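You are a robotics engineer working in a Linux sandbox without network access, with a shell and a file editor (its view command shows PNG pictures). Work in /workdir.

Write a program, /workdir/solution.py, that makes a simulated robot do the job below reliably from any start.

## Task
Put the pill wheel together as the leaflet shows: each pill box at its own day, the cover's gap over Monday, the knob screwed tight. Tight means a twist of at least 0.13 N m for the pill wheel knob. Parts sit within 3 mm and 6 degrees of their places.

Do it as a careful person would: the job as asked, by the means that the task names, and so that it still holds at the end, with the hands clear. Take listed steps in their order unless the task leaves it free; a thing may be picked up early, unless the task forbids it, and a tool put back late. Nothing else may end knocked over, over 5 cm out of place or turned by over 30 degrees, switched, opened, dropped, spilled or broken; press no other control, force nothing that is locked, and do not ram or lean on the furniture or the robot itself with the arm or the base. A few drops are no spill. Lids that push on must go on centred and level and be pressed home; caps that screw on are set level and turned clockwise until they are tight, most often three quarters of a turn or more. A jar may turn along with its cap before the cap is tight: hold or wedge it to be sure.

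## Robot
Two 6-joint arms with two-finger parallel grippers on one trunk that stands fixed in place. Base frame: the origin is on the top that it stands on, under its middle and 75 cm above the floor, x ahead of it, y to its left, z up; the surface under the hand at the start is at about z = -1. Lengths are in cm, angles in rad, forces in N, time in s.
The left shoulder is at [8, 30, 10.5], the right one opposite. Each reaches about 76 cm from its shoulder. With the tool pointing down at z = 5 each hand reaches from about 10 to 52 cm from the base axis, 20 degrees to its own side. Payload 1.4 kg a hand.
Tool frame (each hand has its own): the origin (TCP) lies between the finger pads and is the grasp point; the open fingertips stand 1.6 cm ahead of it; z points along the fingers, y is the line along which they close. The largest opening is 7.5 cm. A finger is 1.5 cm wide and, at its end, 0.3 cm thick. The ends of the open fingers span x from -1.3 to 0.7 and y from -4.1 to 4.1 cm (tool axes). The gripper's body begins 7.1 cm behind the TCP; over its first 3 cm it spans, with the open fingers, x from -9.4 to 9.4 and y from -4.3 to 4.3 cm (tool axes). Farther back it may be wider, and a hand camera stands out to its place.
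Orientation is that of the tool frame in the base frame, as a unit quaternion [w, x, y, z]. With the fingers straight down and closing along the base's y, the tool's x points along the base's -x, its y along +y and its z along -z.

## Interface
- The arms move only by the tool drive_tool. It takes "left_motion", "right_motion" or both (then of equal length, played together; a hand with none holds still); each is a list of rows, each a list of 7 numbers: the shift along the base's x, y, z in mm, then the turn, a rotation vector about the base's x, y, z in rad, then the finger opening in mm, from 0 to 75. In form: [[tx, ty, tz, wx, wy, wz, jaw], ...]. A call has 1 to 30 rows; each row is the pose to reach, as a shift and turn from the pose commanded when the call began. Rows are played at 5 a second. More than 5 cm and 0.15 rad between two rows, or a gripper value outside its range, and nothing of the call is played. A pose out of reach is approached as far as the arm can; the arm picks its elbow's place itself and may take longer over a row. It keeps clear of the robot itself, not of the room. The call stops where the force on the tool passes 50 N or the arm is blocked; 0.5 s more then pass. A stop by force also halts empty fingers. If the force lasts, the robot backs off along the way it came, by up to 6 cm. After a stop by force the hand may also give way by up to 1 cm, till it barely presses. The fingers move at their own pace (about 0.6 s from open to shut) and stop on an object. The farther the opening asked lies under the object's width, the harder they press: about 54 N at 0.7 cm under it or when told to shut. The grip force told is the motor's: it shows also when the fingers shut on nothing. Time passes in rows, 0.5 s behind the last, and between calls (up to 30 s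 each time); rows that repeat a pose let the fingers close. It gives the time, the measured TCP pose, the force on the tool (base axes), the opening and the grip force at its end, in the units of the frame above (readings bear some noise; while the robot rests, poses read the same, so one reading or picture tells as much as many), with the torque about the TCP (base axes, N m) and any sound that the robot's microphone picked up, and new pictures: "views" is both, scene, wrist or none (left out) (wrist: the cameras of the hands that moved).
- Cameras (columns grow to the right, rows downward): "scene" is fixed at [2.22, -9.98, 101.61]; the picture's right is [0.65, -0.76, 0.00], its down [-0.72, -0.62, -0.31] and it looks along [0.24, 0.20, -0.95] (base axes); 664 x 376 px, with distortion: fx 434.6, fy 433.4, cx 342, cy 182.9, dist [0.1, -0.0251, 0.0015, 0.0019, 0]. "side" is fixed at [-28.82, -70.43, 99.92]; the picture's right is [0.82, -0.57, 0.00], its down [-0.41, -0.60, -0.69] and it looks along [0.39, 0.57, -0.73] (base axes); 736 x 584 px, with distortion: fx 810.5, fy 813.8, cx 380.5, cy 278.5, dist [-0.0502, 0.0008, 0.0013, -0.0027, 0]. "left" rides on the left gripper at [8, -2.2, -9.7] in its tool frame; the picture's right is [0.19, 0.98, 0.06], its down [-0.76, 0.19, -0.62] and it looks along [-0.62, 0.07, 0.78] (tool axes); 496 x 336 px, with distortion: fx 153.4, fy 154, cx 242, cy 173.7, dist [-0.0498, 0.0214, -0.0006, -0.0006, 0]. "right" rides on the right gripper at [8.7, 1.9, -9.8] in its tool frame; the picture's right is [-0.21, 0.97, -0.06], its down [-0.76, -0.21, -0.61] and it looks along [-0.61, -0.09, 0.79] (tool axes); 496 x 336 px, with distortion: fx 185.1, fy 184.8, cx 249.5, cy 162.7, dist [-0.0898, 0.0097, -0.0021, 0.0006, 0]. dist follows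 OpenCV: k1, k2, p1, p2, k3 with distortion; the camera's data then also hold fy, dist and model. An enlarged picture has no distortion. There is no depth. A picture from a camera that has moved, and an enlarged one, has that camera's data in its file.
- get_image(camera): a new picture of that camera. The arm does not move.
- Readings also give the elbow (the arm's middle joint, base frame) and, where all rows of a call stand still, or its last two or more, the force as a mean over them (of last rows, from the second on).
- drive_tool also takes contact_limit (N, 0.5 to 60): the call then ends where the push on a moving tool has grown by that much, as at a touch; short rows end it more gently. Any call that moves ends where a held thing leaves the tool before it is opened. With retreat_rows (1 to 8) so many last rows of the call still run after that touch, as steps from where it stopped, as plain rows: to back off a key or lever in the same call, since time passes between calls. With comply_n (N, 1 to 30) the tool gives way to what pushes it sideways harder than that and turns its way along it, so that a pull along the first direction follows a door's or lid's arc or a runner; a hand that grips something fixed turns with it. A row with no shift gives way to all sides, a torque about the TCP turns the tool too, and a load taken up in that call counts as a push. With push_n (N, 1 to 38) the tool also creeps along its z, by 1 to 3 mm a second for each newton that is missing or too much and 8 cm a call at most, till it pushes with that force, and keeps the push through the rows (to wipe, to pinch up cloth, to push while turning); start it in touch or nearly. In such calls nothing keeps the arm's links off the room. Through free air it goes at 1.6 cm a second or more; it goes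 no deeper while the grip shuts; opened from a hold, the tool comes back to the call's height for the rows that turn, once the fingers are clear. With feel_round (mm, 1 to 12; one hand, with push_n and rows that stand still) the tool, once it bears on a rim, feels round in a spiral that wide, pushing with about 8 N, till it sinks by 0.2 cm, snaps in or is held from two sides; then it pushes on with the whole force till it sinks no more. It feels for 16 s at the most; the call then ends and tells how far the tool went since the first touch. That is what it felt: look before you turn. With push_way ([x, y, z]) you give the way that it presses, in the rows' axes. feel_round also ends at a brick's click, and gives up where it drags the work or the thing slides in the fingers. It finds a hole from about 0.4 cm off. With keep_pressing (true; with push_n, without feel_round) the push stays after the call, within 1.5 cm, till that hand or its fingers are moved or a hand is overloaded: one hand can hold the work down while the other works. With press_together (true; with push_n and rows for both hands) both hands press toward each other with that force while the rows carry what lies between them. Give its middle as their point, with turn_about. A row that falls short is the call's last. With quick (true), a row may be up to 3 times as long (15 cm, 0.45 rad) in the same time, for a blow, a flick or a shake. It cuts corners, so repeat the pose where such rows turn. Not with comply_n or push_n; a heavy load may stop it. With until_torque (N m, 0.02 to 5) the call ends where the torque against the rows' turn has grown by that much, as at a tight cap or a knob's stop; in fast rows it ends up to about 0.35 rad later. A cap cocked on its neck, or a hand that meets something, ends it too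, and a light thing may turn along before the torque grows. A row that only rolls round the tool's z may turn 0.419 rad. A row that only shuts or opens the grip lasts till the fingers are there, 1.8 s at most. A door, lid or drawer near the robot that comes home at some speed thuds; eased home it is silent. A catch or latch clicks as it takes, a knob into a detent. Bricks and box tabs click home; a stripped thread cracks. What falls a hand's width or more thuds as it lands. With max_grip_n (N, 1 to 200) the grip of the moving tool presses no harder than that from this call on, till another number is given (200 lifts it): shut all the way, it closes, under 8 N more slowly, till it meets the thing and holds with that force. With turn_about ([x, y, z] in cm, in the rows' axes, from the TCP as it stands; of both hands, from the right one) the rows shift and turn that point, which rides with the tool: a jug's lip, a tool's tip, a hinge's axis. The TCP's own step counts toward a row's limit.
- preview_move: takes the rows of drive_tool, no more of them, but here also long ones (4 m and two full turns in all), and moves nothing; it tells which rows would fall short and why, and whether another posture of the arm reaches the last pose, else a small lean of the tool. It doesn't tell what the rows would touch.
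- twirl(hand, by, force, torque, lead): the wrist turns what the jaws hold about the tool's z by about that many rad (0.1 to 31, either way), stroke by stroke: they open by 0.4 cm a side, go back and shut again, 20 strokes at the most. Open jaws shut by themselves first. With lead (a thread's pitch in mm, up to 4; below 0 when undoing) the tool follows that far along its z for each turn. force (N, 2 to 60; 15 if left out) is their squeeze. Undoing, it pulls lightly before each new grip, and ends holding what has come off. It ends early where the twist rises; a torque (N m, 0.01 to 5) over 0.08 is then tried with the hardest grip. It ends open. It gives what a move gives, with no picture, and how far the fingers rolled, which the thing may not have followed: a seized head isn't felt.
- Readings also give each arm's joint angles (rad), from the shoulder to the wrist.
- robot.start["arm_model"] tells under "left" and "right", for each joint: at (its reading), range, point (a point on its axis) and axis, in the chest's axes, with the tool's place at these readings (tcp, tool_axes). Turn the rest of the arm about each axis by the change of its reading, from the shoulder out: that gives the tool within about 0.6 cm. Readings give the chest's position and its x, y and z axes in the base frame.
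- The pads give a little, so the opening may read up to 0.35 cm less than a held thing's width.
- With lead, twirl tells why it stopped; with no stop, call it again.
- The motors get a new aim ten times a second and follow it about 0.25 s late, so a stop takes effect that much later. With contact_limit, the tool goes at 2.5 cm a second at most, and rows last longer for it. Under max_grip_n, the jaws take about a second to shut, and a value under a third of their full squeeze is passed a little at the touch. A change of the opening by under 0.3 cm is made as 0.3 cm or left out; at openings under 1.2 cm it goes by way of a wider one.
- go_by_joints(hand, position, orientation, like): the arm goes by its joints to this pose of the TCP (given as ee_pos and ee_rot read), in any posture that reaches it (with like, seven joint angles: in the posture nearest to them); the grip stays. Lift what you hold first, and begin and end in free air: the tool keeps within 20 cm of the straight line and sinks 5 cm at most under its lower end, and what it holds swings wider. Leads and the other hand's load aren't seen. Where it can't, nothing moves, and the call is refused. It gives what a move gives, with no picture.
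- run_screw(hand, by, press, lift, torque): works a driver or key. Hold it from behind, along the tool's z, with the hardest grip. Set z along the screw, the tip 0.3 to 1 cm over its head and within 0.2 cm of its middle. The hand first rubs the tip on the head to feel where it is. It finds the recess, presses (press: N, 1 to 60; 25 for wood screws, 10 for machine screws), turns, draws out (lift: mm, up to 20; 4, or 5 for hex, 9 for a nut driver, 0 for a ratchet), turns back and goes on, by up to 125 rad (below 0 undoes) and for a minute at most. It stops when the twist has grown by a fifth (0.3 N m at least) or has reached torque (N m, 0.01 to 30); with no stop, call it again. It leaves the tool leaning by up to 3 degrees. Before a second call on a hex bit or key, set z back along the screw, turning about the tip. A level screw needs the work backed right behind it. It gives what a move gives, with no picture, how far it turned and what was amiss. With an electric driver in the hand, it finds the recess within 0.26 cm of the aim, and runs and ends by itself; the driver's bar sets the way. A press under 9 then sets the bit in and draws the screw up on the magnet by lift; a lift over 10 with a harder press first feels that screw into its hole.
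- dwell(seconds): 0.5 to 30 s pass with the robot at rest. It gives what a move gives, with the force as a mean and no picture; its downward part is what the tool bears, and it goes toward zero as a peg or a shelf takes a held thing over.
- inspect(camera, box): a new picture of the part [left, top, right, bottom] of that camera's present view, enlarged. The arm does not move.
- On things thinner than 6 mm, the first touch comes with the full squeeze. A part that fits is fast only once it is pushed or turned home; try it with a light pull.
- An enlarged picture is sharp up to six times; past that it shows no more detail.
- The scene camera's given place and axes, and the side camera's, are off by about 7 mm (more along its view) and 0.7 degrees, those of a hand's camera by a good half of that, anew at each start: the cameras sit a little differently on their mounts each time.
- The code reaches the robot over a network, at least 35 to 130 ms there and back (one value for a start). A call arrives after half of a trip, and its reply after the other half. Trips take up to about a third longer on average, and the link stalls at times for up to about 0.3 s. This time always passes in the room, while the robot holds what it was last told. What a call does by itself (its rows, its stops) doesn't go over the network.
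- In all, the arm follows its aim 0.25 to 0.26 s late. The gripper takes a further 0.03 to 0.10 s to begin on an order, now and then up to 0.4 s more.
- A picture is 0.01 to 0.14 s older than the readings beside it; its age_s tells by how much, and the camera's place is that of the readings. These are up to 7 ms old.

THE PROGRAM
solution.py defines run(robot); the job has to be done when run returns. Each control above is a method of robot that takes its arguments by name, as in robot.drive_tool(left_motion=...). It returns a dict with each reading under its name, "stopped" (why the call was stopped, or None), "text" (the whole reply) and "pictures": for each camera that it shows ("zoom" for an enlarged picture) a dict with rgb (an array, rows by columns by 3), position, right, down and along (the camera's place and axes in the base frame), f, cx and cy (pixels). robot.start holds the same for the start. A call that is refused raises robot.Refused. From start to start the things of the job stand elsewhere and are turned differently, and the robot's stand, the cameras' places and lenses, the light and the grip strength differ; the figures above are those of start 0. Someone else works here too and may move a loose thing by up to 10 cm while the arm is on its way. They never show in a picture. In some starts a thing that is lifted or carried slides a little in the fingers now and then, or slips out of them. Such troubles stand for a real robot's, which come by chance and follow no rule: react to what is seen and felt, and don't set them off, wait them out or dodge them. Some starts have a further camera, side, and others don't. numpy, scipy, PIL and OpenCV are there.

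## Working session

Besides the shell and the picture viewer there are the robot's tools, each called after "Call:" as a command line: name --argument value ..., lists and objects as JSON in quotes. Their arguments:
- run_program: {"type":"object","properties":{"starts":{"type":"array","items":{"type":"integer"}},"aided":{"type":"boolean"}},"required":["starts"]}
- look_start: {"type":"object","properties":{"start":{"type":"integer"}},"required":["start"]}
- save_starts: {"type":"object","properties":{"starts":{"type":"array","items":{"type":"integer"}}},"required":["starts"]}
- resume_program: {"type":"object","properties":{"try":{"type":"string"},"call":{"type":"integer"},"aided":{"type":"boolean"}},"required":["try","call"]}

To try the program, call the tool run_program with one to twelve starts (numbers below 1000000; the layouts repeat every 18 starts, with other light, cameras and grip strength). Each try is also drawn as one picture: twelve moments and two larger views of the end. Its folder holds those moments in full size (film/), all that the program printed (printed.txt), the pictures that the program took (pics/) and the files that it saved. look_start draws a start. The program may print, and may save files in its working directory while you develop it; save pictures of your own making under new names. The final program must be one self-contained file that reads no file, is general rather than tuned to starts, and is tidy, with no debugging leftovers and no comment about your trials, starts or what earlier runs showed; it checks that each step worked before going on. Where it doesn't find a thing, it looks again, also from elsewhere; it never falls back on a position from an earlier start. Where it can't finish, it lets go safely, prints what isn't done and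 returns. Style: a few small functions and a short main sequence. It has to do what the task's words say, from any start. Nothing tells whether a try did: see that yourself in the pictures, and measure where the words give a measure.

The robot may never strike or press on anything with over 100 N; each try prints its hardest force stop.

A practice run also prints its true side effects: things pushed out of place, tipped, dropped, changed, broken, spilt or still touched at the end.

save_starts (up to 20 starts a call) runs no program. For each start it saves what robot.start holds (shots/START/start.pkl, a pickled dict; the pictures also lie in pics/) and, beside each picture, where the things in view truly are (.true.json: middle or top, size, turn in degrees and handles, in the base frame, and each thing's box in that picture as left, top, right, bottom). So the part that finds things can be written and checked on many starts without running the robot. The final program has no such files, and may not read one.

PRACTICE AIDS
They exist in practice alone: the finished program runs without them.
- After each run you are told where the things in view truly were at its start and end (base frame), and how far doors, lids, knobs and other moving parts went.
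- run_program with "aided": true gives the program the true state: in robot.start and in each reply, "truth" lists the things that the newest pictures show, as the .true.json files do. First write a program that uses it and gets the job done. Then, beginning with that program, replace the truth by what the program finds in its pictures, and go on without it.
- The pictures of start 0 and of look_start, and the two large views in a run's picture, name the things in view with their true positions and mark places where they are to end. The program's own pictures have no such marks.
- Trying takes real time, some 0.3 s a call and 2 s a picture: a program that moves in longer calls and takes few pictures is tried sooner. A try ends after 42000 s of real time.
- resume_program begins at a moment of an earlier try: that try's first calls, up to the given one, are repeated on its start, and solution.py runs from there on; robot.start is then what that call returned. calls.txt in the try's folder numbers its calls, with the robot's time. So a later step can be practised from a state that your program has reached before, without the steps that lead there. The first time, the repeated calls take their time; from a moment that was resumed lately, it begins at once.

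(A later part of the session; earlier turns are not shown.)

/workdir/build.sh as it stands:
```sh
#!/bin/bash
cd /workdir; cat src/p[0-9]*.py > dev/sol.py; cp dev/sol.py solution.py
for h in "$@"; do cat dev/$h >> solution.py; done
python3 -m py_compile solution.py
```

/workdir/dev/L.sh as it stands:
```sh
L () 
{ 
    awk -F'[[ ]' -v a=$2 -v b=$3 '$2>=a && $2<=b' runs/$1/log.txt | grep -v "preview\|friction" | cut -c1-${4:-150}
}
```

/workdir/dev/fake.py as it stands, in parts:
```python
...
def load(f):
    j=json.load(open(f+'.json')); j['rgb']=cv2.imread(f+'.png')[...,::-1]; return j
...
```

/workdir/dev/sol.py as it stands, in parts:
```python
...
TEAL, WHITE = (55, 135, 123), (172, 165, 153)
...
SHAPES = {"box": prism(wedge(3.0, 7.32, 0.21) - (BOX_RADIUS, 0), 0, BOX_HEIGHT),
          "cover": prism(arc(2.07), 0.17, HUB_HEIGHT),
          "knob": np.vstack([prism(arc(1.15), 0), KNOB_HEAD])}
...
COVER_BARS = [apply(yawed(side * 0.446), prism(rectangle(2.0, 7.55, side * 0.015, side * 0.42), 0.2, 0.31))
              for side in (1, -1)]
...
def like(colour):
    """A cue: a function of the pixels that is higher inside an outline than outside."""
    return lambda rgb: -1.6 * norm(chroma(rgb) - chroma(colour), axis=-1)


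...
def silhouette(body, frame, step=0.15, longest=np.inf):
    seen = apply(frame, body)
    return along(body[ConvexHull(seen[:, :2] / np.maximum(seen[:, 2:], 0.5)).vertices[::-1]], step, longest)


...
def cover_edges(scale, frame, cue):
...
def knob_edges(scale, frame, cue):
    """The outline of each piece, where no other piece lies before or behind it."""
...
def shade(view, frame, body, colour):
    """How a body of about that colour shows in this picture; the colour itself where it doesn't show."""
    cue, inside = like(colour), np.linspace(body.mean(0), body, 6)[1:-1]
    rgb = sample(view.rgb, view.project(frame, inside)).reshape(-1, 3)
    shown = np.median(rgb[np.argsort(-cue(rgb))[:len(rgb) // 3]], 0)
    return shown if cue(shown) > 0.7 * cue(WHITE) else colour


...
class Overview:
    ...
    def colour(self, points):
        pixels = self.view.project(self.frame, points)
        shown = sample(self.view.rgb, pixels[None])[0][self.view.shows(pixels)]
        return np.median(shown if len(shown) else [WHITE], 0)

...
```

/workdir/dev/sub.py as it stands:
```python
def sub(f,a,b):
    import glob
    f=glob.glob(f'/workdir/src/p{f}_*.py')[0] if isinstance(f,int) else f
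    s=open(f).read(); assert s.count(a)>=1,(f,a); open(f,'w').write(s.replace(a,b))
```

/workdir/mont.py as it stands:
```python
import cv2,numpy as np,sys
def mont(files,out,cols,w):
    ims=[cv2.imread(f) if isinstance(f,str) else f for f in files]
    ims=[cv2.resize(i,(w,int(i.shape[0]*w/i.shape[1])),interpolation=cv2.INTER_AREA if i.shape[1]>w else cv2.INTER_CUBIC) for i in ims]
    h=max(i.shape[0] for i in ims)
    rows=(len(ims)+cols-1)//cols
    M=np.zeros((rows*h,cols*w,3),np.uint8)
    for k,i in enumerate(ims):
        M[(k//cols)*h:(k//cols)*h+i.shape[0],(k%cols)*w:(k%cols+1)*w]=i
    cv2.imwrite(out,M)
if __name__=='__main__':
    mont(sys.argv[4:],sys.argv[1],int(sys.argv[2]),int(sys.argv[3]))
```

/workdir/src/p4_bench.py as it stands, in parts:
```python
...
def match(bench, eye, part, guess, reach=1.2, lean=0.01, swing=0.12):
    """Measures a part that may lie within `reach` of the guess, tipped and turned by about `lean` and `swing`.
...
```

```bash
cd /workdir && grep -n "SETBACK\|PLAN\|SEATED\|NOT SEEN\|!!\|MISPL\|LOWER" runs/046_start336/log.txt | cut -d: -f2- | sed 's/the commanded pose.*//' | cut -c1-150 | awk '{k=$3$4$5$6; if (k!=p || $3=="PLAN") print; p=k}' | head -120
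```

```text
[47 79s] !! preview_move None ["left hand would fall short: row 1 (row 1: the arm would meet the robot's body; short by 28.5 cm and 2.269 rad; another
[47 79s] PLAN Monday box left from (17.6 16.9 -0.4) lean (10) w (3.9) to (32.8 4.9 0.9) True
[59 122s] !! drive_tool stopped in row 6 (left hand): the held thing left the tool; 
[59 122s] SETBACK insert the left arm was stopped: stopped in row 6 (left hand): the held thing left the tool; 
[70 138s]   NOT SEEN s Mon 0.39
[81 138s] !! preview_move None ["left hand would fall short: row 1 (row 1: the arm would meet the robot's body; short by 31.5 cm and 2.321 rad; anothe
[81 138s] PLAN Monday box left from (23.3 14.0 -0.4) lean (10) w (3.2) to (38.0 -24.0 1.0) True
[113 215s] PLAN Monday box right from (35.5 -20.9 -0.4) lean (10) w (3.9) to (32.8 4.9 0.9) True
[159 299s] LOWER Mon (-4.0) (4.0 -7.1 10.8 6.8 4.9 0.0) aim (0.0 0.0) cam (3 8 12) L (11)
[170 312s] LOWER Mon (6.8) (0.5 0.0 0.0 1.2 1.1 0.3) aim (0.8 2.4) cam (1 9 10) L (-4)
[174 316s] SEATED Monday box (0.6 -0.7 -0.9 1.3 -0.7 -0.4)
[175 316s] !! preview_move None ['left hand would fall short: row 1 (row 1: the arm would meet the other arm; short by 7.7 cm and 0.297 rad; no clear 
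[175 316s] PLAN Tuesday box left from (37.4 14.2 -0.4) lean (20) w (3.9) to (36.7 4.7 1.0) True
[190 348s] !! drive_tool stopped in row 6 (left hand): the held thing left the tool; 
[190 348s] SETBACK insert the left arm was stopped: stopped in row 6 (left hand): the held thing left the tool; 
[201 363s]   NOT SEEN s Tue 0.31
[211 363s] PLAN Tuesday box left from (35.7 14.9 -0.4) lean (0) w (3.2) to (38.0 -24.0 1.0) True
[213 392s]   NOT SEEN l Tue 0.56
[219 392s] PLAN Tuesday box left from (35.1 14.9 -0.4) lean (10) w (3.2) to (38.0 -24.0 1.0) True
[248 444s] PLAN Tuesday box right from (37.8 -21.3 -0.4) lean (0) w (3.9) to (36.9 4.5 0.9) True
[261 482s] SETBACK grip the fingers missed the Tuesday box share 0.96
[270 492s]   NOT SEEN s Tue 0.35
[281 492s] PLAN Tuesday box right from (38.2 -20.3 -0.4) lean (0) w (3.2) to (38.0 -20.0 1.0) True
[295 545s] !! drive_tool stopped in row 4 (right hand): the held thing left the tool; 
[295 545s] SETBACK pick the right arm was stopped: stopped in row 4 (right hand): the held thing left the tool; 
[306 560s]   NOT SEEN s Tue 0.30
[317 560s] PLAN Tuesday box right from (38.1 -19.5 -0.4) lean (0) w (3.2) to (38.0 -20.0 1.0) True
[338 628s] !! drive_tool None ["right hand out of reach, approached as far as the arm can: row 7 (row 7: the arm would meet the robot's body; short by
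[338 628s] SETBACK find_parts the right arm was stopped: right hand out of reach, approached as far as the arm can share 0.89
[355 640s] PLAN Tuesday box right from (36.4 -19.4 -0.4) lean (10) w (3.9) to (36.9 4.5 0.9) True
[400 718s] LOWER Tue (0.4) (4.4 -1.0 6.4 -0.2 -1.1 0.1) aim (0.0 -0.0) cam (-1 -7 14) L (14)
[423 742s] LOWER Tue (4.3) (0.2 0.2 2.5 -0.0 -0.1 0.1) aim (0.0 0.2) cam (-1 -7 13) L (13)
[427 746s] SEATED Tuesday box (0.1 0.3 -0.6 -0.9 -0.3 0.2)
[428 746s] PLAN Wednesday box left from (45.7 23.5 -0.4) lean (30) w (3.9) to (39.2 1.1 1.1) True
[479 828s] LOWER Wed (-4.3) (14.0 -15.3 11.1 12.2 13.8 -0.2) aim (0.0 0.0) cam (2 9 10) L (-11)
[511 876s] LOWER Wed (-3.8) (15.0 -10.3 10.6 9.3 12.4 0.1) aim (0.7 3.5) cam (1 9 10) L (-1)
[542 922s] LOWER Wed (-3.9) (12.1 -13.8 10.7 8.6 11.3 0.3) aim (0.0 -0.5) cam (1 9 10) L (2)
[573 968s] LOWER Wed (-4.0) (12.9 -10.8 10.8 9.3 11.2 -0.1) aim (0.8 4.0) cam (1 9 10) L (-5)
[604 1014s] LOWER Wed (-4.2) (12.0 -14.1 11.0 9.5 11.3 -0.0) aim (-0.9 -0.2) cam (1 9 10) L (-10)
[636 1064s] LOWER Wed (1.4) (25.4 -24.4 5.4 10.5 11.7 -0.1) aim (1.3 3.0) cam (2 8 10) L (-41)
[638 1066s] !! drive_tool None ['left hand out of reach, approached as far as the arm can: row 1 (row 1: joint 4 at its end (1 is at the shoulder); sh
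[638 1066s] SETBACK lower the left arm was stopped: left hand out of reach, approached as far as the arm can share 0.50
[659 1107s] !! preview_move None ["right hand would fall short: row 1 (row 1: the arm would meet the robot's body; short by 36.4 cm and 1.798 rad; no 
[661 1107s] PLAN Wednesday box left from (17.5 -4.4 -0.4) lean (20) w (3.9) to (39.1 1.1 0.9) True
[705 1161s] LOWER Wed (0.1) (2.5 1.4 6.7 -0.3 -1.1 0.2) aim (0.0 0.0) cam (-2 12 10) L (32)
[734 1192s] LOWER Wed (6.5) (0.4 -0.3 0.3 0.3 0.2 -0.2) aim (0.0 -0.1) cam (-2 12 9) L (21)
[738 1196s] SEATED Wednesday box (0.2 0.3 -0.3 0.6 -0.4 -0.1)
[739 1196s] PLAN Thursday box left from (27.5 17.4 -0.4) lean (10) w (3.9) to (37.7 -2.8 0.9) True
[777 1247s] LOWER Thu (2.4) (0.1 0.0 4.4 -3.1 1.6 1.1) aim (0.0 0.0) cam (3 -10 12) L (34)
[787 1257s] LOWER Thu (6.5) (-0.1 0.0 0.3 -2.6 0.9 0.7) aim (-0.5 1.9) cam (3 -10 11) L (26)
[791 1261s] SEATED Thursday box (0.2 0.2 -0.7 -3.5 -1.1 1.6)
[792 1261s] PLAN Friday box right from (45.3 -31.3 -0.4) lean (10) w (3.9) to (42.0 -34.0 -0.4) False
[815 1304s] !! preview_move None ['right hand would fall short: row 1 (row 1: joint 6 at its end (1 is at the shoulder); short by 5.6 cm and 2.391 rad
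[815 1304s] PLAN Friday box right from (42.2 -33.6 -1.1) lean (0) w (3.9) to (34.1 -4.1 0.7) True
[856 1362s] LOWER Fri (-20.0) (-2.7 -3.6 26.8 -10.9 3.0 -4.2) aim (0.0 0.0) cam (-1 -6 16) L (37)
[856 1362s] SETBACK insert the Friday box does not go into its seat share 0.82
[873 1394s] PLAN Friday box right from (18.4 -3.5 -0.8) lean (10) w (3.9) to (34.0 -4.2 0.9) True
[915 1447s] LOWER Fri (-3.9) (-3.8 -9.2 10.7 -11.0 -0.8 -3.0) aim (0.0 0.0) cam (-2 -5 15) L (2)
[916 1448s] !! drive_tool None ['right hand out of reach, approached as far as the arm can: row 1 (row 1: joint 4 at its end (1 is at the shoulder); s
[916 1448s] SETBACK insert the right arm was stopped: right hand out of reach, approached as far as the arm can share 0.87
[935 1484s] PLAN Friday box right from (18.6 -4.1 -0.8) lean (10) w (3.9) to (34.0 -4.2 0.9) True
[980 1543s] LOWER Fri (-0.5) (3.1 -5.3 7.3 -2.9 -0.8 0.1) aim (0.0 0.0) cam (-1 -10 12) L (26)
[1010 1580s] LOWER Fri (-0.8) (2.5 -4.4 7.6 -2.4 -1.4 -0.3) aim (-0.0 -0.4) cam (-1 -10 12) L (20)
[1039 1612s] LOWER Fri (-0.6) (1.2 -2.0 7.4 -1.4 -0.9 0.0) aim (0.0 -0.5) cam (-1 -9 12) L (24)
[1067 1643s] LOWER Fri (-0.4) (0.8 -1.5 7.2 -0.7 -0.6 0.2) aim (0.4 0.1) cam (-1 -10 12) L (24)
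[1076 1651s] LOWER Fri (-1.1) (-3.1 -2.1 7.9 -2.1 -0.7 -0.0) aim (-0.9 -0.2) cam (-1 -9 12) L (21)
[1104 1681s] LOWER Fri (-0.7) (0.2 -2.0 7.6 -1.7 -0.6 -0.4) aim (0.7 -1.4) cam (-1 -9 12) L (22)
[1132 1712s] LOWER Fri (0.3) (-0.3 -0.5 6.5 -1.2 -0.1 0.1) aim (-0.3 1.1) cam (-1 -10 11) L (22)
[1142 1721s] LOWER Fri (-0.4) (-0.6 -0.2 7.2 -0.9 -0.8 0.1) aim (-0.5 -0.8) cam (-1 -9 11) L (26)
[1143 1723s] SETBACK insert the Friday box does not go into its seat share 0.87
[1160 1754s] PLAN Friday box right from (18.3 -4.1 -0.9) lean (20) w (3.9) to (34.0 -4.2 0.9) True
[1197 1799s] LOWER Fri (-0.1) (-0.5 -0.9 6.9 -1.0 0.2 0.2) aim (0.0 0.0) cam (-1 -11 10) L (24)
[1218 1821s] LOWER Fri (-0.1) (-0.6 -1.3 6.9 -1.1 -0.0 0.1) aim (-0.0 -0.1) cam (-1 -11 10) L (26)
[1245 1851s] LOWER Fri (3.8) (0.1 -0.8 3.1 -1.2 -1.0 -0.6) aim (0.0 -0.5) cam (-1 -11 9) L (16)
[1249 1855s] SEATED Friday box (0.2 -0.9 -0.6 -1.6 -0.6 -0.4)
[1250 1855s] PLAN Saturday box left from (21.0 34.4 -0.4) lean (0) w (3.9) to (30.5 -2.1 0.8) True
[1285 1907s] LOWER Sat (4.5) (-0.2 0.8 2.3 -2.0 3.1 -1.7) aim (0.0 0.0) cam (2 -9 13) L (13)
[1289 1911s] SEATED Saturday box (0.1 1.1 -1.4 -1.4 -0.7 -1.3)
[1290 1911s] !! preview_move None ["right hand would fall short: row 1 (row 1: the arm would meet the robot's body; short by 25.0 cm and 0.785 rad; an
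[1290 1911s] PLAN Sunday box right from (17.7 -19.2 -0.4) lean (20) w (3.9) to (29.7 1.8 1.0) True
[1327 1968s] LOWER Sun (-2.1) (-1.8 -2.5 8.9 5.0 -0.6 -0.6) aim (0.0 -0.0) cam (1 10 10) L (14)
[1339 1981s] LOWER Sun (-0.2) (-1.1 1.5 7.0 2.5 0.4 -0.1) aim (0.1 1.9) cam (1 10 10) L (18)
[1353 1996s] LOWER Sun (5.8) (0.3 0.3 1.0 3.8 -0.3 0.2) aim (0.0 -0.5) cam (1 10 9) L (5)
[1357 2000s] SEATED Sunday box (0.1 0.5 0.2 2.3 0.4 -1.4)
[1372 2023s] MISPLACED ['Thursday box'] (-3.3 1.3 -1.8 -0.2 4.4 -1.8) (-2.6 1.3 -0.8 0.5 0.1 -0.5) (-1.1 -2.8 -1.8 -0.8 2.1 -0.3) (-6.0 0.7 0.1 -3.6 -
[1373 2023s] !! preview_move None ["right hand would fall short: row 1 (row 1: the arm would meet the robot's body; short by 44.2 cm and 2.042 rad; an
[1373 2023s] PLAN Thursday box right from (37.7 -2.1 1.0) lean (20) w (3.9) to (38.1 -2.6 1.0) True
[1379 2039s] PLAN Thursday box right from (37.6 -2.8 1.5) lean (10) w (3.9) to (38.1 -2.6 1.0) True
[1382 2043s] PLAN Thursday box right from (38.2 -2.0 0.5) lean (30) w (3.9) to (38.1 -2.6 1.0) True
[1385 2047s] !! preview_move None ['left hand would fall short: row 1 (row 1: joint 4 at its end (1 is at the shoulder); short by 53.7 cm and 2.269 ra
[1385 2047s] PLAN Thursday box left from (39.1 -2.9 1.4) lean (10) w (4.9) to (18.0 -4.0 -0.4) False
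[1391 2066s] PLAN Thursday box left from (37.2 -4.4 1.1) lean (0) w (3.9) to (38.1 -2.6 1.0) True
[1394 2071s] !! preview_move None ['right hand would fall short: row 1 (row 1: joint 4 at its end (1 is at the shoulder); short by 43.9 cm and 1.71 ra
[1394 2071s] PLAN Thursday box right from (37.8 -3.2 1.6) lean (10) w (3.9) to (38.1 -2.6 1.0) True
[1401 2092s] !! preview_move None ['left hand would fall short: row 1 (row 1: joint 4 at its end (1 is at the shoulder); short by 54.1 cm and 2.199 ra
[1401 2092s] PLAN Thursday box left from (37.6 -3.1 1.5) lean (10) w (4.9) to (18.0 -4.0 -0.4) False
[1406 2110s]   NOT SEEN l Thu 0.49
[1414 2110s] SETBACK plan the Thursday box is nowhere in sight share 0.29
[1421 2150s]   NOT SEEN s Thu 0.55
[1462 2316s] MISPLACED [] (-2.5 1.1 -2.1 0.4 3.8 -1.9) (-1.6 1.6 -1.1 0.5 -0.1 -0.4) (-0.7 -1.7 -2.2 -0.6 2.0 -0.3) (-4.9 0.3 -0.4 -3.6 -1.9 1.2) (2.3
[1463 2316s] PLAN Thursday box left from (37.7 -2.3 0.9) lean (20) w (3.9) to (38.0 -2.6 1.0) True
[1466 2321s] !! preview_move None ["right hand would fall short: row 1 (row 1: the arm would meet the robot's body; short by 43.7 cm and 1.972 rad; no
[1467 2321s] PLAN Thursday box left from (38.1 -3.8 0.4) lean (20) w (3.9) to (38.0 -2.6 1.0) True
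[1470 2326s] !! preview_move None ["right hand would fall short: row 1 (row 1: the arm would meet the robot's body; short by 49.4 cm and 2.339 rad; no
[1471 2326s] !! preview_move None ['right hand would fall short: row 1 (row 1: joint 4 at its end (1 is at the shoulder); short by 49.5 cm and 2.339 r
[1471 2326s] PLAN Thursday box right from (39.0 -2.4 0.9) lean (20) w (4.9) to (38.0 -16.0 -0.4) False
[1477 2346s] PLAN Thursday box right from (37.5 -2.7 -0.1) lean (20) w (3.9) to (38.0 -2.6 1.0) True
[1480 2352s] PLAN Thursday box right from (38.4 -3.2 1.7) lean (20) w (4.9) to (38.0 -16.0 -0.4) False
[1483 2360s]   NOT SEEN r Thu 0.43
[1491 2360s] SETBACK plan the Thursday box is nowhere in sight share 0.27
[1499 2410s]   NOT SEEN s Thu 0.53
[1518 2468s] MISPLACED [] (-2.3 1.7 -1.6 0.8 3.7 -1.9) (-2.1 1.8 -0.7 0.5 0.0 -0.5) (-1.3 -2.0 -1.8 -0.8 2.1 -0.4) (-5.0 0.4 -0.7 -3.3 -1.6 2.2) (2.6 
[1519 2468s] !! preview_move None ["right hand would fall short: row 1 (row 1: the arm would meet the robot's body; short by 42.8 cm and 2.007 rad; no
[1520 2468s] PLAN Thursday box left from (37.7 -2.2 0.9) lean (0) w (3.9) to (38.1 -2.6 1.0) True
[1522 2473s]   NOT SEEN l Thu 0.40
[1530 2473s] SETBACK plan the Thursday box is nowhere in sight share 0.32
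[1537 2518s]   NOT SEEN s Thu 0.52
[1556 2575s]   NOT SEEN l Thu 0.54
[1556 2575s] MISPLACED ['Thursday box'] (-2.1 1.7 -1.5 0.6 2.8 -1.5) (-2.3 1.7 -0.7 0.4 0.2 -0.6) (-1.1 -2.2 -2.3 -0.6 2.0 -0.3) (-7.2 0.4 1.4 1.5 -1.
[1557 2575s] !! preview_move None ["right hand would fall short: row 1 (row 1: the arm would meet the robot's body; short by 42.7 cm and 2.007 rad; no
```

```bash
cd /workdir && PYTHONPATH=dev:$PYTHONPATH python3 - <<'E'
from sub import sub
sub(2,'''def pale(rgb):''','''def teal(rgb):
    """Like `like`, but grey counts for no more than any other colour."""
    cue = like(TEAL)
    return np.maximum(cue(rgb), cue(WHITE))


def pale(rgb):''')
sub(2,'''def cover_edges(scale, frame, cue):
    hub = SHAPES["cover"] * scale
    edges = [(*silhouette(bar * scale, frame), cue) for bar in COVER_BARS]''','''def cover_edges(scale, frame):
    hub = SHAPES["cover"] * scale
    edges = [(*silhouette(bar * scale, frame), teal) for bar in COVER_BARS]''')
sub(2,'''    cue = like(shade(view, frame, shape * scale, part.colour))
    if part.kind == "box":
        return [(*silhouette(shape * scale, frame), cue)]
    return (cover_edges if part.kind == "cover" else knob_edges)(scale, frame, cue)
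''','''    if part.kind == "cover":
        return cover_edges(scale, frame)
    cue = like(shade(view, frame, shape * scale, part.colour))
    return knob_edges(scale, frame, cue) if part.kind == "knob" else [(*silhouette(shape * scale, frame), cue)]
''')
sub(4,'''"cover": (swing, 0.06)''','''"cover": (max(swing, 0.42), 0.06)''')
sub(5,'''    teal = np.max(''','''    knob = np.max(''')
sub(5,'''overview.white, teal]''','''overview.white, knob]''')
E
./build.sh; . dev/L.sh; L 046_start336 1 46 | grep -v "see s" | cut -c1-150; L 046_start336 1357 1400 | grep -v preview | cut -c1-260; python3 -c "
import json
for c in('left','right'): j=json.load(open(f'runs/046_start336/pics/000_{c}.json')); print({k:j[k] for k in('f','fy','dist')})"
```

```text
[11 22s]   wheel 0.94 d (-0.8 0.2 2.2 -0.1 -0.3 0.5)
[14 30s] mount left 0.96 (10.7 0.7 -2.3 -0.0 0.0 0.1)
[15 30s]   wheel 0.92 d (15.1 -10.5 9.4 -1.8 -3.3 2.3)
[17 34s]   wheel 0.94 d (-2.9 -9.5 -1.0 -1.4 0.5 -0.3)
[19 37s]   wheel 0.91 d (-8.9 1.3 2.4 -0.5 1.1 -0.1)
[21 41s]   wheel 0.96 d (7.9 2.8 -4.8 0.8 -1.1 0.5)
[26 59s] mount right 0.99 (-3.4 -4.7 5.4 -0.0 -0.0 0.1)
[27 59s]   wheel 0.96 d (6.7 -5.0 0.5 -1.1 1.2 0.2)
[29 62s]   wheel 0.93 d (-5.1 0.5 0.2 0.4 0.5 0.1)
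[31 66s]   wheel 0.95 d (-0.0 4.4 -0.1 0.7 0.1 0.1)
[33 70s]   wheel 0.94 d (1.3 -3.5 0.4 -1.0 -0.2 0.2)
[36 79s]   wheel 0.94 d (-0.0 -0.0 0.0 -0.1 -0.3 0.0)
[36 79s] calib resid max (3.1) at 48 of 89 rms (0.77)
[36 79s] calib ['(-37 18 -7 55 -13 -47)', '(25 -4 9 -28 11 7)'] table (-0.44) dia (17.90) wheel (34.4 0.5) (-159.3)
[46 79s] SURVEY wheel (34.4 0.5) (-159.3) dia (17.90) Mo(17.6 16.9 -168.5) Tu(37.4 14.2 83.2) We(45.7 23.5 81.5) Th(27.8 16.8 148.3) Fr(45.3 -31.3 111
[1357 2000s]   see r Sun 0.81 d (0.7 -0.5 0.2 1.4 -1.2 -1.5) seat (0.1 0.5 0.2 2.3 0.4 -1.4)
[1357 2000s] SEATED Sunday box (0.1 0.5 0.2 2.3 0.4 -1.4)
[1362 2018s]   wheel 0.98 d (1.5 -2.9 -0.7 -0.6 -0.1 -0.4)
[1363 2018s]   see l Mon 1.00 d (1.8 -1.5 -1.1 -3.8 -1.9 -1.3) seat (-2.0 -1.2 -1.1 -0.4 4.3 -1.3)
[1364 2018s]   see l Tue 0.94 d (-0.6 0.9 0.0 0.4 0.3 -0.0) seat (0.5 0.9 0.0 0.5 -0.2 -0.0)
[1365 2018s]   see l Wed 0.99 d (1.5 -0.3 -1.0 -1.0 1.8 0.2) seat (1.5 -0.5 -1.0 -0.7 1.9 0.2)
[1366 2018s]   see l Thu 0.55* d (-0.5 5.6 -1.4 0.0 -3.0 1.6) seat (-4.2 3.7 -1.4 2.1 -2.2 1.6)
[1367 2018s]   see l Fri 0.81 d (0.9 -1.0 -2.0 0.8 -0.4 0.0) seat (0.9 1.0 -2.0 0.4 0.8 0.0)
[1368 2018s]   see l Sat 0.88 d (0.5 -2.7 -3.6 1.4 1.1 -0.3) seat (1.1 2.5 -3.6 -1.7 -0.1 -0.3)
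[1369 2018s]   see l Sun 0.99 d (0.1 0.3 0.2 0.0 -0.3 0.2) seat (0.0 -0.3 0.2 -0.1 0.2 0.2)
[1371 2023s]   wheel 0.99 d (2.3 2.3 0.7 0.2 -0.2 0.5)
[1372 2023s]   see l Thu 0.58* d (-3.8 4.6 0.0 -3.5 1.5 0.2) seat (-6.0 0.7 0.1 -3.6 -1.2 0.2)
[1372 2023s] MISPLACED ['Thursday box'] (-3.3 1.3 -1.8 -0.2 4.4 -1.8) (-2.6 1.3 -0.8 0.5 0.1 -0.5) (-1.1 -2.8 -1.8 -0.8 2.1 -0.3) (-6.0 0.7 0.1 -3.6 -
[1373 2023s] PLAN Thursday box right from (37.7 -2.1 1.0) lean (20) w (3.9) to (38.1 -2.6 1.0) True
[1378 2039s]   see r Thu 0.78 d (-0.7 -7.0 5.4 -1.3 4.9 -22.1) seat (-1.7 -4.8 5.5 -8.1 2.1 -21.7)
[1379 2039s] PLAN Thursday box right from (37.6 -2.8 1.5) lean (10) w (3.9) to (38.1 -2.6 1.0) True
[1381 2043s]   see r Thu 0.58* d (6.5 7.9 -10.2 9.6 -7.5 -4.2) seat (-2.4 5.4 -4.7 3.7 5.8 -25.5)
[1382 2043s] PLAN Thursday box right from (38.2 -2.0 0.5) lean (30) w (3.9) to (38.1 -2.6 1.0) True
[1384 2047s]   see r Thu 0.68* d (8.1 -8.8 8.8 -20.7 -9.1 -0.3) seat (9.5 4.6 4.0 -0.4 -16.5 -25.0)
[1385 2047s] PLAN Thursday box left from (39.1 -2.9 1.4) lean (10) w (4.9) to (18.0 -4.0 -0.4) False
[1390 2066s]   see l Thu 0.80 d (-18.4 -14.7 -2.9 8.2 5.1 -6.8) seat (6.1 -18.7 1.1 -1.0 -6.8 -31.9)
[1391 2066s] PLAN Thursday box left from (37.2 -4.4 1.1) lean (0) w (3.9) to (38.1 -2.6 1.0) True
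[1393 2071s]   see l Thu 0.59* d (5.9 11.8 4.9 -7.6 6.2 6.1) seat (2.3 -6.0 6.1 -9.9 -10.2 -25.1)
[1394 2071s] PLAN Thursday box right from (37.8 -3.2 1.6) lean (10) w (3.9) to (38.1 -2.6 1.0) True
[1400 2092s]   see r Thu 0.67* d (-1.6 0.8 -0.7 1.8 11.6 -2.9) seat (0.6 -6.6 5.4 -18.7 -1.9 -26.5)
{'f': 179.6, 'fy': 179.7, 'dist': [-0.0776, 0.0061, 0.0007, 0.0014, 0]}
{'f': 173.0, 'fy': 173.0, 'dist': [-0.0499, 0.0027, -0.0016, 0.0013, 0]}
```

```bash
cd /workdir && python3 mont.py v/a.jpg 4 400 runs/046_start336/fit/{791,856,1366,1372,1378,1381,1384,1390,1393,1400,1406,1421}.jpg
```

```text
(no output)
```

View /workdir/v/a.jpg

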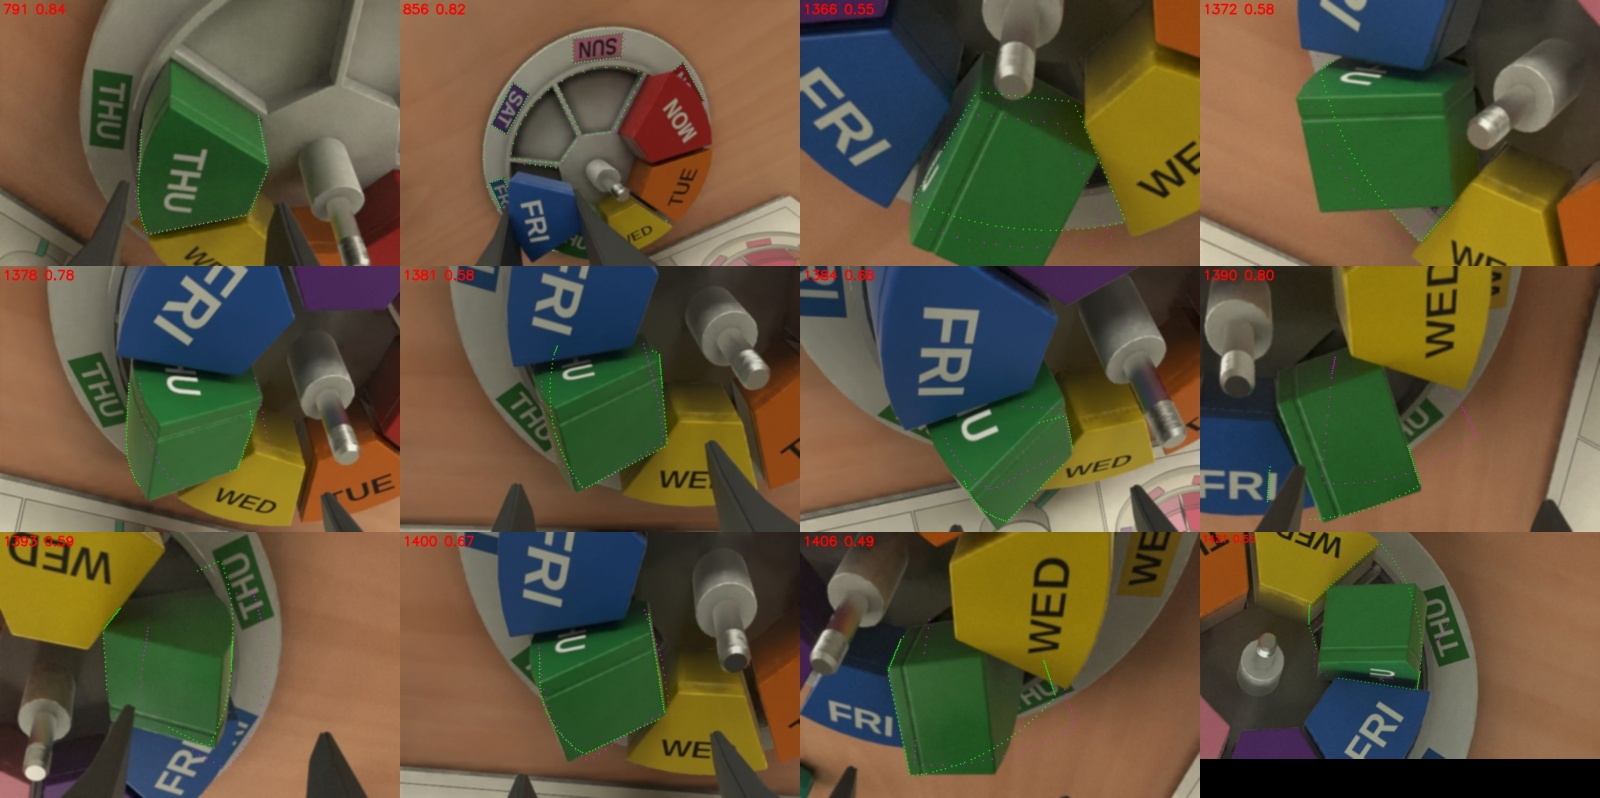

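```bash
cd /workdir && . dev/L.sh; L 046_start336 816 857 | grep -v preview | cut -c1-160;  grep -E "^(82[7-9]|8[345][0-9]) " runs/046_start336/joints.txt | cut -c1-150; L 046_start336 440 480 | grep -v preview | cut -c1-160;  grep -E "^(44[3-9]|45[0-9]|46[0-5]) " runs/046_start336/joints.txt | cut -c1-150; grep friction runs/046_start336/log.txt
```

```text
[818 1312s]   see r Fri 0.91 d (-0.3 2.5 0.2 -0.6 0.6 0.1) z (-0.63)
[823 1318s]   see r Fri 0.99 d (-0.9 -1.2 -0.3 -0.1 0.2 -0.2) z (-0.67)
[828 1326s]   see r Fri 0.99 d (-0.5 -0.4 0.3 -0.2 -0.1 0.0) z (0.97)
[828 1326s]   picked gap 3.91 grip 17.0 hold (0.6 0.0 0.2 0.1 0.1 -0.0)
[830 1331s]   see r Fri 0.87 d (-0.2 0.1 0.2 0.0 -0.0 0.1) seat (23.0 2.3 51.7 -0.6 0.4 0.7)
[831 1331s]   wheel 0.88 d (-2.6 -1.8 0.0 -0.3 0.4 0.2) load (21.3 4.0 51.3 -0.2 0.7 0.5)
[836 1338s]   see r Fri 0.94 d (0.2 0.1 -0.2 0.1 -0.6 -0.1) seat (2.3 0.2 16.3 -0.3 0.2 -0.4)
[837 1338s]   wheel 0.87 d (-0.8 1.1 0.8 0.1 -0.3 0.1) load (3.3 1.2 15.6 -0.6 0.1 -0.5)
[843 1344s]   wheel 0.90 d (1.9 -1.1 -0.1 0.1 0.1 -0.3) load (-3.6 1.4 26.3 -1.6 2.3 -1.0)
[856 1362s]   wheel 0.82 d (-0.5 0.1 -1.5 -0.4 -0.3 0.3) load (-2.7 -3.6 26.8 -10.9 3.0 -4.2)
[856 1362s] LOWER Fri (-20.0) (-2.7 -3.6 26.8 -10.9 3.0 -4.2) aim (0.0 0.0) cam (-1 -6 16) L (37)
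[856 1362s] SETBACK insert the Friday box does not go into its seat share 0.82
827 r 6 moved (2.3 -27.6 -28.0 48.7 3.0 2.1) lead (-8.7 -26.9 -18.0 18.6 -11.7 -9.4) F (-1.3 0.3 -3.2) (0.03 -0.07 0.06)
829 r 19 moved (598.4 124.4 -394.4 265.3 -29.2 2369.9) lead (13.0 -15.0 44.3 -36.2 3.8 22.4) F (2.9 1.0 1.9) (-0.07 0.03 0.07)
832 r 12 moved (36.6 69.0 37.4 -89.7 1.3 44.2) lead (14.2 -0.5 39.8 -32.9 11.1 18.8) F (0.3 -1.0 2.6) (-0.01 0.05 0.08)
833 r 4 moved (0.9 -1.9 0.9 -1.1 -1.4 5.0) lead (15.1 -39.8 40.6 -33.6 14.2 15.6) F (3.6 1.7 0.0) (-0.02 0.06 0.09)
834 r 4 moved (1.4 0.2 0.2 -0.1 0.2 3.8) lead (15.4 -41.2 42.2 -35.3 15.8 13.6) F (3.2 1.2 0.3) (-0.01 0.05 0.05)
835 r 4 moved (2.0 -0.1 -0.6 1.3 -0.4 1.4) lead (15.1 -42.2 44.5 -38.4 17.9 13.9) F (1.4 -0.6 -0.8) (0.03 0.04 0.03)
838 r 4 moved (-5.9 1.7 -6.7 0.5 -29.7 -0.2) lead (3.1 -20.4 17.1 -28.8 -4.4 -3.7) F (-3.8 -2.5 -1.9) (-0.07 -0.06 0.00)
839 r 3 moved (-2.9 -0.1 -9.1 -0.1 1.5 -0.9) lead (0.1 -18.5 19.4 -24.6 8.4 -2.9) F (-5.1 -3.0 -1.9) (0.00 0.01 0.01)
840 r 3 moved (-3.8 0.5 -1.4 28.5 -13.7 -0.2) lead (0.9 -19.1 11.7 -14.6 -2.3 -3.6) F (-4.2 -2.5 -2.4) (-0.03 -0.08 -0.03)
841 r 4 moved (-0.1 0.4 -12.3 -4.4 -0.1 0.2) lead (-2.7 -19.0 22.7 -41.3 0.7 -4.0) F (-6.6 -3.2 -1.8) (-0.06 0.03 -0.02)
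842 r 3 moved (-1.9 -0.0 -11.9 1.6 -0.7 0.1) lead (-0.9 -18.6 22.2 -33.0 1.3 -3.9) F (-5.0 -2.6 -2.1) (-0.05 0.02 -0.01)
844 r 3 moved (-3.8 -0.4 -5.3 0.2 2.6 0.1) lead (1.0 -18.2 15.7 -24.8 13.7 -3.9) F (-7.4 -3.1 -1.7) (0.03 -0.02 -0.06)
845 r 3 moved (-3.5 0.3 -6.9 18.0 -1.8 -0.5) lead (0.7 -18.9 17.3 -17.0 3.7 -3.3) F (-4.4 -1.9 -2.6) (-0.02 -0.07 -0.03)
846 r 3 moved (-4.3 -0.2 -9.2 -2.4 -10.2 0.0) lead (1.5 -18.5 19.5 -28.8 -3.0 -3.9) F (-4.5 -3.3 -2.3) (-0.03 -0.01 -0.04)
847 r 3 moved (-2.6 0.4 -1.7 2.0 -4.3 0.3) lead (-0.3 -19.1 12.0 -17.6 -5.0 -4.2) F (-5.6 -3.2 -2.0) (-0.02 -0.03 -0.07)
848 r 3 moved (-3.0 1.0 -3.9 -0.0 -4.5 -0.2) lead (0.2 -19.6 14.2 -15.6 -5.3 -3.6) F (-5.9 -3.2 -2.7) (-0.04 -0.04 -0.07)
849 r 3 moved (-5.0 0.8 -16.9 19.3 -5.3 -0.4) lead (2.2 -19.5 27.2 -23.1 -6.0 -3.5) F (-7.8 -3.7 -2.5) (-0.05 -0.08 -0.08)
850 r 3 moved (-4.2 -0.3 -14.0 1.6 -12.7 0.7) lead (1.4 -18.4 24.3 -20.6 -3.3 -4.5) F (-6.1 -3.9 -2.8) (-0.01 -0.07 -0.05)
851 r 3 moved (-5.1 -0.2 -8.3 15.7 -7.1 -0.4) lead (2.3 -18.4 18.7 -18.7 -3.1 -3.5) F (-5.8 -3.2 -2.2) (-0.03 -0.07 -0.03)
852 r 3 moved (-1.8 0.2 -11.6 10.1 -5.3 0.1) lead (-1.1 -18.8 22.0 -22.1 -6.8 -4.0) F (-7.5 -2.8 -2.3) (-0.04 -0.07 -0.02)
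853 r 3 moved (-2.7 -0.6 -1.5 1.0 -6.4 -0.2) lead (-0.1 -18.0 11.8 -14.9 -5.4 -3.6) F (-4.6 -2.5 -2.1) (-0.04 -0.04 -0.08)
855 r 24 moved (-10.5 106.9 -49.4 70.8 -51.0 -3.3) lead (7.7 37.5 59.8 -95.8 40.1 -0.6) F (-4.7 -4.8 10.3) (0.13 -0.28 -0.07)
858 r 29 moved (-2478.6 -965.6 693.7 16.2 172.4 -718.2) lead (-24.1 1.9 -13.0 -20.4 -4.6 -33.1) F (2.1 2.7 -4.2) (0.01 0.00 -0.04)
[446 781s]   see l Wed 0.97 d (-0.7 -0.5 0.9 0.1 -0.3 -0.2) z (0.87)
[446 781s]   picked gap 3.91 grip 17.6 hold (-0.4 -0.6 -8.6 0.0 -1.3 0.1)
[448 787s]   see l Wed 0.97 d (-0.1 0.2 0.1 0.4 -0.2 0.7) seat (22.0 -0.1 38.9 1.6 -0.1 1.4)
[449 787s]   wheel 0.79 d (-2.0 0.1 -4.0 -0.4 0.5 -0.2) load (23.4 -0.6 43.6 2.0 -0.7 1.6)
[454 794s]   see l Wed 0.94 d (0.0 -0.3 -0.0 -0.3 -0.0 0.0) seat (6.0 -4.6 9.1 0.2 -0.1 0.2)
[455 794s]   wheel 0.83 d (-0.7 -0.9 1.5 -0.1 -0.2 0.1) load (6.9 -4.0 7.5 0.3 0.1 0.1)
[466 808s]   wheel 0.77 d (0.9 1.2 -1.4 -0.0 0.2 -0.0) load (5.6 -6.8 20.1 4.5 5.5 -0.2)
[479 828s]   wheel 0.79 d (-0.1 0.8 -0.6 0.1 0.1 0.1) load (14.0 -15.3 11.1 12.2 13.8 -0.2)
[479 828s] LOWER Wed (-4.3) (14.0 -15.3 11.1 12.2 13.8 -0.2) aim (0.0 0.0) cam (2 9 10) L (-11)
443 l 4 moved (-2.4 -0.3 1.8 0.0 -0.6 -3.9) lead (-14.0 -54.7 49.1 -29.6 18.7 -13.0) F (5.8 -2.2 -0.2) (-0.06 0.07 0.01)
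444 l 4 moved (0.2 -0.4 2.9 -2.8 4.4 -1.1) lead (-14.1 -54.4 46.2 -26.8 14.3 -11.9) F (4.6 -0.9 0.4) (-0.08 0.04 0.01)
445 l 6 moved (2.5 0.2 -63.6 70.0 -3.8 1.2) lead (-5.6 -43.4 11.4 -3.3 5.8 -0.7) F (-1.4 0.4 -3.2) (-0.02 -0.09 0.01)
447 l 21 moved (477.1 235.0 -543.5 452.5 -337.3 -736.1) lead (-3.9 -16.7 52.1 -32.7 -15.0 -6.6) F (0.6 -0.1 2.9) (0.06 0.07 0.04)
450 l 11 moved (22.2 -25.6 182.2 -168.9 -24.0 5.4) lead (6.4 -56.3 66.2 -32.9 -21.8 15.8) F (6.2 -3.4 1.4) (0.10 -0.03 0.00)
451 l 4 moved (-0.8 0.2 0.2 0.4 -1.7 -0.5) lead (-3.0 -58.3 67.7 -33.3 -21.8 16.6) F (3.6 -3.4 1.3) (0.10 -0.08 -0.03)
452 l 4 moved (0.1 -0.6 1.1 -1.8 -0.1 0.5) lead (-3.1 -59.5 68.4 -31.5 -23.5 16.1) F (5.6 -3.7 1.7) (0.15 -0.01 -0.03)
453 l 4 moved (0.4 -1.4 1.7 -1.4 0.1 1.6) lead (-3.4 -59.8 68.4 -30.1 -24.8 14.9) F (7.4 -3.0 2.6) (0.18 -0.01 0.00)
456 l 4 moved (-0.4 12.5 -23.4 48.5 -8.5 -1.6) lead (-2.8 -18.6 29.6 -10.6 -20.0 2.4) F (-3.7 3.1 -0.3) (0.03 -0.09 0.02)
457 l 3 moved (0.5 11.7 -20.5 15.5 -1.3 -0.4) lead (-3.7 -17.8 26.7 -11.7 -20.0 1.2) F (-6.1 5.1 -1.8) (0.02 -0.04 0.01)
458 l 3 moved (-1.8 17.7 -27.9 18.1 0.2 -1.7) lead (-1.4 -23.9 34.1 -14.6 -0.6 2.5) F (-7.1 5.0 -1.4) (-0.01 -0.08 0.03)
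459 l 4 moved (-0.4 10.5 -24.0 24.1 -7.2 0.3) lead (-2.8 -16.6 30.2 -14.8 -16.3 0.5) F (-7.1 6.3 -1.8) (0.00 -0.09 0.07)
460 l 4 moved (0.8 8.5 -21.3 18.2 1.9 -0.5) lead (-4.0 -14.6 27.4 -11.5 -1.9 1.3) F (-5.7 5.4 -1.9) (-0.09 -0.04 -0.01)
461 l 4 moved (-2.2 16.9 -31.4 35.7 -1.9 -0.8) lead (-1.0 -23.1 37.6 -25.7 2.0 1.6) F (-5.9 4.6 -2.0) (-0.06 0.00 0.04)
462 l 4 moved (0.5 8.1 -23.9 16.3 0.0 1.2) lead (-3.7 -14.3 30.1 -18.4 -19.9 -0.4) F (-7.1 4.5 -1.0) (-0.01 -0.07 0.04)
463 l 4 moved (1.2 10.2 -24.3 18.8 0.3 0.0) lead (-4.4 -16.3 30.5 -14.3 -0.6 0.8) F (-6.2 5.9 -2.8) (-0.05 -0.02 -0.03)
464 l 4 moved (-0.0 16.4 -33.4 33.5 -0.4 -0.0) lead (-3.2 -22.6 39.6 -22.7 0.0 0.8) F (-7.2 5.0 -2.8) (-0.01 -0.06 -0.03)
465 l 4 moved (-3.1 10.8 -22.8 22.4 -1.8 -1.3) lead (-0.1 -17.0 28.9 -16.9 1.4 2.1) F (-6.8 4.9 -1.1) (-0.03 -0.06 0.06)
[3 7s] friction left (-9 -11 -14 -13 -15 -12 9 11 14 13 15 12)
[7 18s] friction right (-7 -9 -16 -14 -10 -15 7 9 16 14 10 15)
[64 134s] friction left (-11 -6 -18 -14 -12 -12 16 12 16 11 15 19)
[195 358s] friction left (-10 -8 -18 -15 -16 -12 9 23 10 11 12 16)
[300 556s] friction right (-6 -38 -5 -23 -16 -17 -3 -19 29 6 -0 2)
[341 635s] friction right (-2 -32 -2 -24 -7 -10 5 -19 27 7 5 3)
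[641 1075s] friction left (-6 -29 -1 -36 -6 -3 -1 4 13 -8 -2 12)
[919 1455s] friction right (-4 -33 -3 -31 -2 -8 3 -10 29 -2 12 10)
[1585 2639s] friction right (1 -38 -5 -29 -11 -2 10 -11 27 -8 12 15)
```

```bash
cd /workdir && cat > dev/lows.py <<'E'
import re,glob,sys,numpy as np
tot=0;first=0;n1=0
for run in sorted(r for g in sys.argv[1:] for r in glob.glob(f'/workdir/runs/{g}_*')):
    out=[];new=True
    for l in open(run+'/log.txt'):
        if 'PLAN' in l: new=True
        m=re.match(r'\[(\d+).*LOWER (\w+) \((.*?)\) \((.*?)\)',l)
        if m:
            v=np.array(m[4].split(),float); tot+=1
            if new: n1+=1; first+=float(m[3])>3
            new=False
            if np.hypot(*v[:2])>4 or np.hypot(*v[3:5])>5: out.append(f'{m[1]}{m[2]} {np.hypot(*v[:2]):.0f}mm {np.hypot(*v[3:5]):.0f}d')
    if out: print(run[-12:],*out[:6],sep=' | ')
print(tot,n1,first)
E
python3 dev/lows.py 039 041 046; grep -h "calib \[" runs/046_*/log.txt | cut -c1-100 | head -3; ls dev; grep -n "def \|class " dev/fake.py
```

```text
039_start137 | 218Thu 9mm 1d | 569Sun 4mm 1d
039_start302 | 492kno 5mm 1d
039_start304 | 292Fri 4mm 1d
046_start330 | 245Fri 2mm 7d | 392kno 2mm 6d
046_start331 | 484kno 5mm 2d
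046_start332 | 364Sat 5mm 1d
046_start336 | 159Mon 8mm 8d | 400Tue 5mm 1d | 479Wed 21mm 18d | 511Wed 18mm 16d | 542Wed 18mm 14d | 573Wed 17mm 15d
046_start338 | 471kno 6mm 1d
046_start340 | 437Fri 8mm 1d
445 316 251
[36 81s] calib ['(-1 -2 7 -38 -16 -77)', '(20 -1 -1 -41 32 -40)'] table (0.06) dia (18.07) wheel (40
[36 79s] calib ['(3 6 13 13 14 34)', '(-23 -1 18 18 -4 21)'] table (-0.01) dia (17.91) wheel (30.7 -
[38 79s] calib ['(-4 -3 1 23 -13 -20)', '(-2 -11 18 25 -9 -51)'] table (0.12) dia (18.11) wheel (34.
L.sh
a1.py
att.py
c10.pkl
c12.pkl
c7.pkl
dbg.py
e1.py
e2.py
e3.py
e4.py
fake.py
g1.py
g2.py
g3.py
g4.py
g5.py
kin.py
lg.sh
lows.py
lp.py
mkresume.py
ms.py
resume.py
smoke.sh
sol.py
src_v1
sub.py
t_col.py
t_cov.py
t_cover.py
t_cue.py
t_cue2.py
t_fall.py
t_fing.py
t_hue.py
t_hue2.py
t_k306.py
t_knob.py
t_lid.py
t_lid2.py
t_mon.py
t_mount.py
t_plan.py
t_planf.py
t_re.py
t_read.py
t_sharp.py
t_show.py
t_sur.py
t_wh.py
truthsurvey.py
vis0.py
x0.py
6:def load(f):
9:def bi(s,r): _bi(s,r);B.append(s)
11:class R:
12:    class Refused(Exception): pass
13:    def __init__(s):
17:    def drive_tool(s,views=None,max_grip_n=None,**k):
31:    def preview_move(s,**k): return dict(text='every row is in reach',stopped=None)
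32:    def inspect(s,camera,box):
39:def fit(v,g,m,*a,**k):
44:def plan(*a,**k):
```

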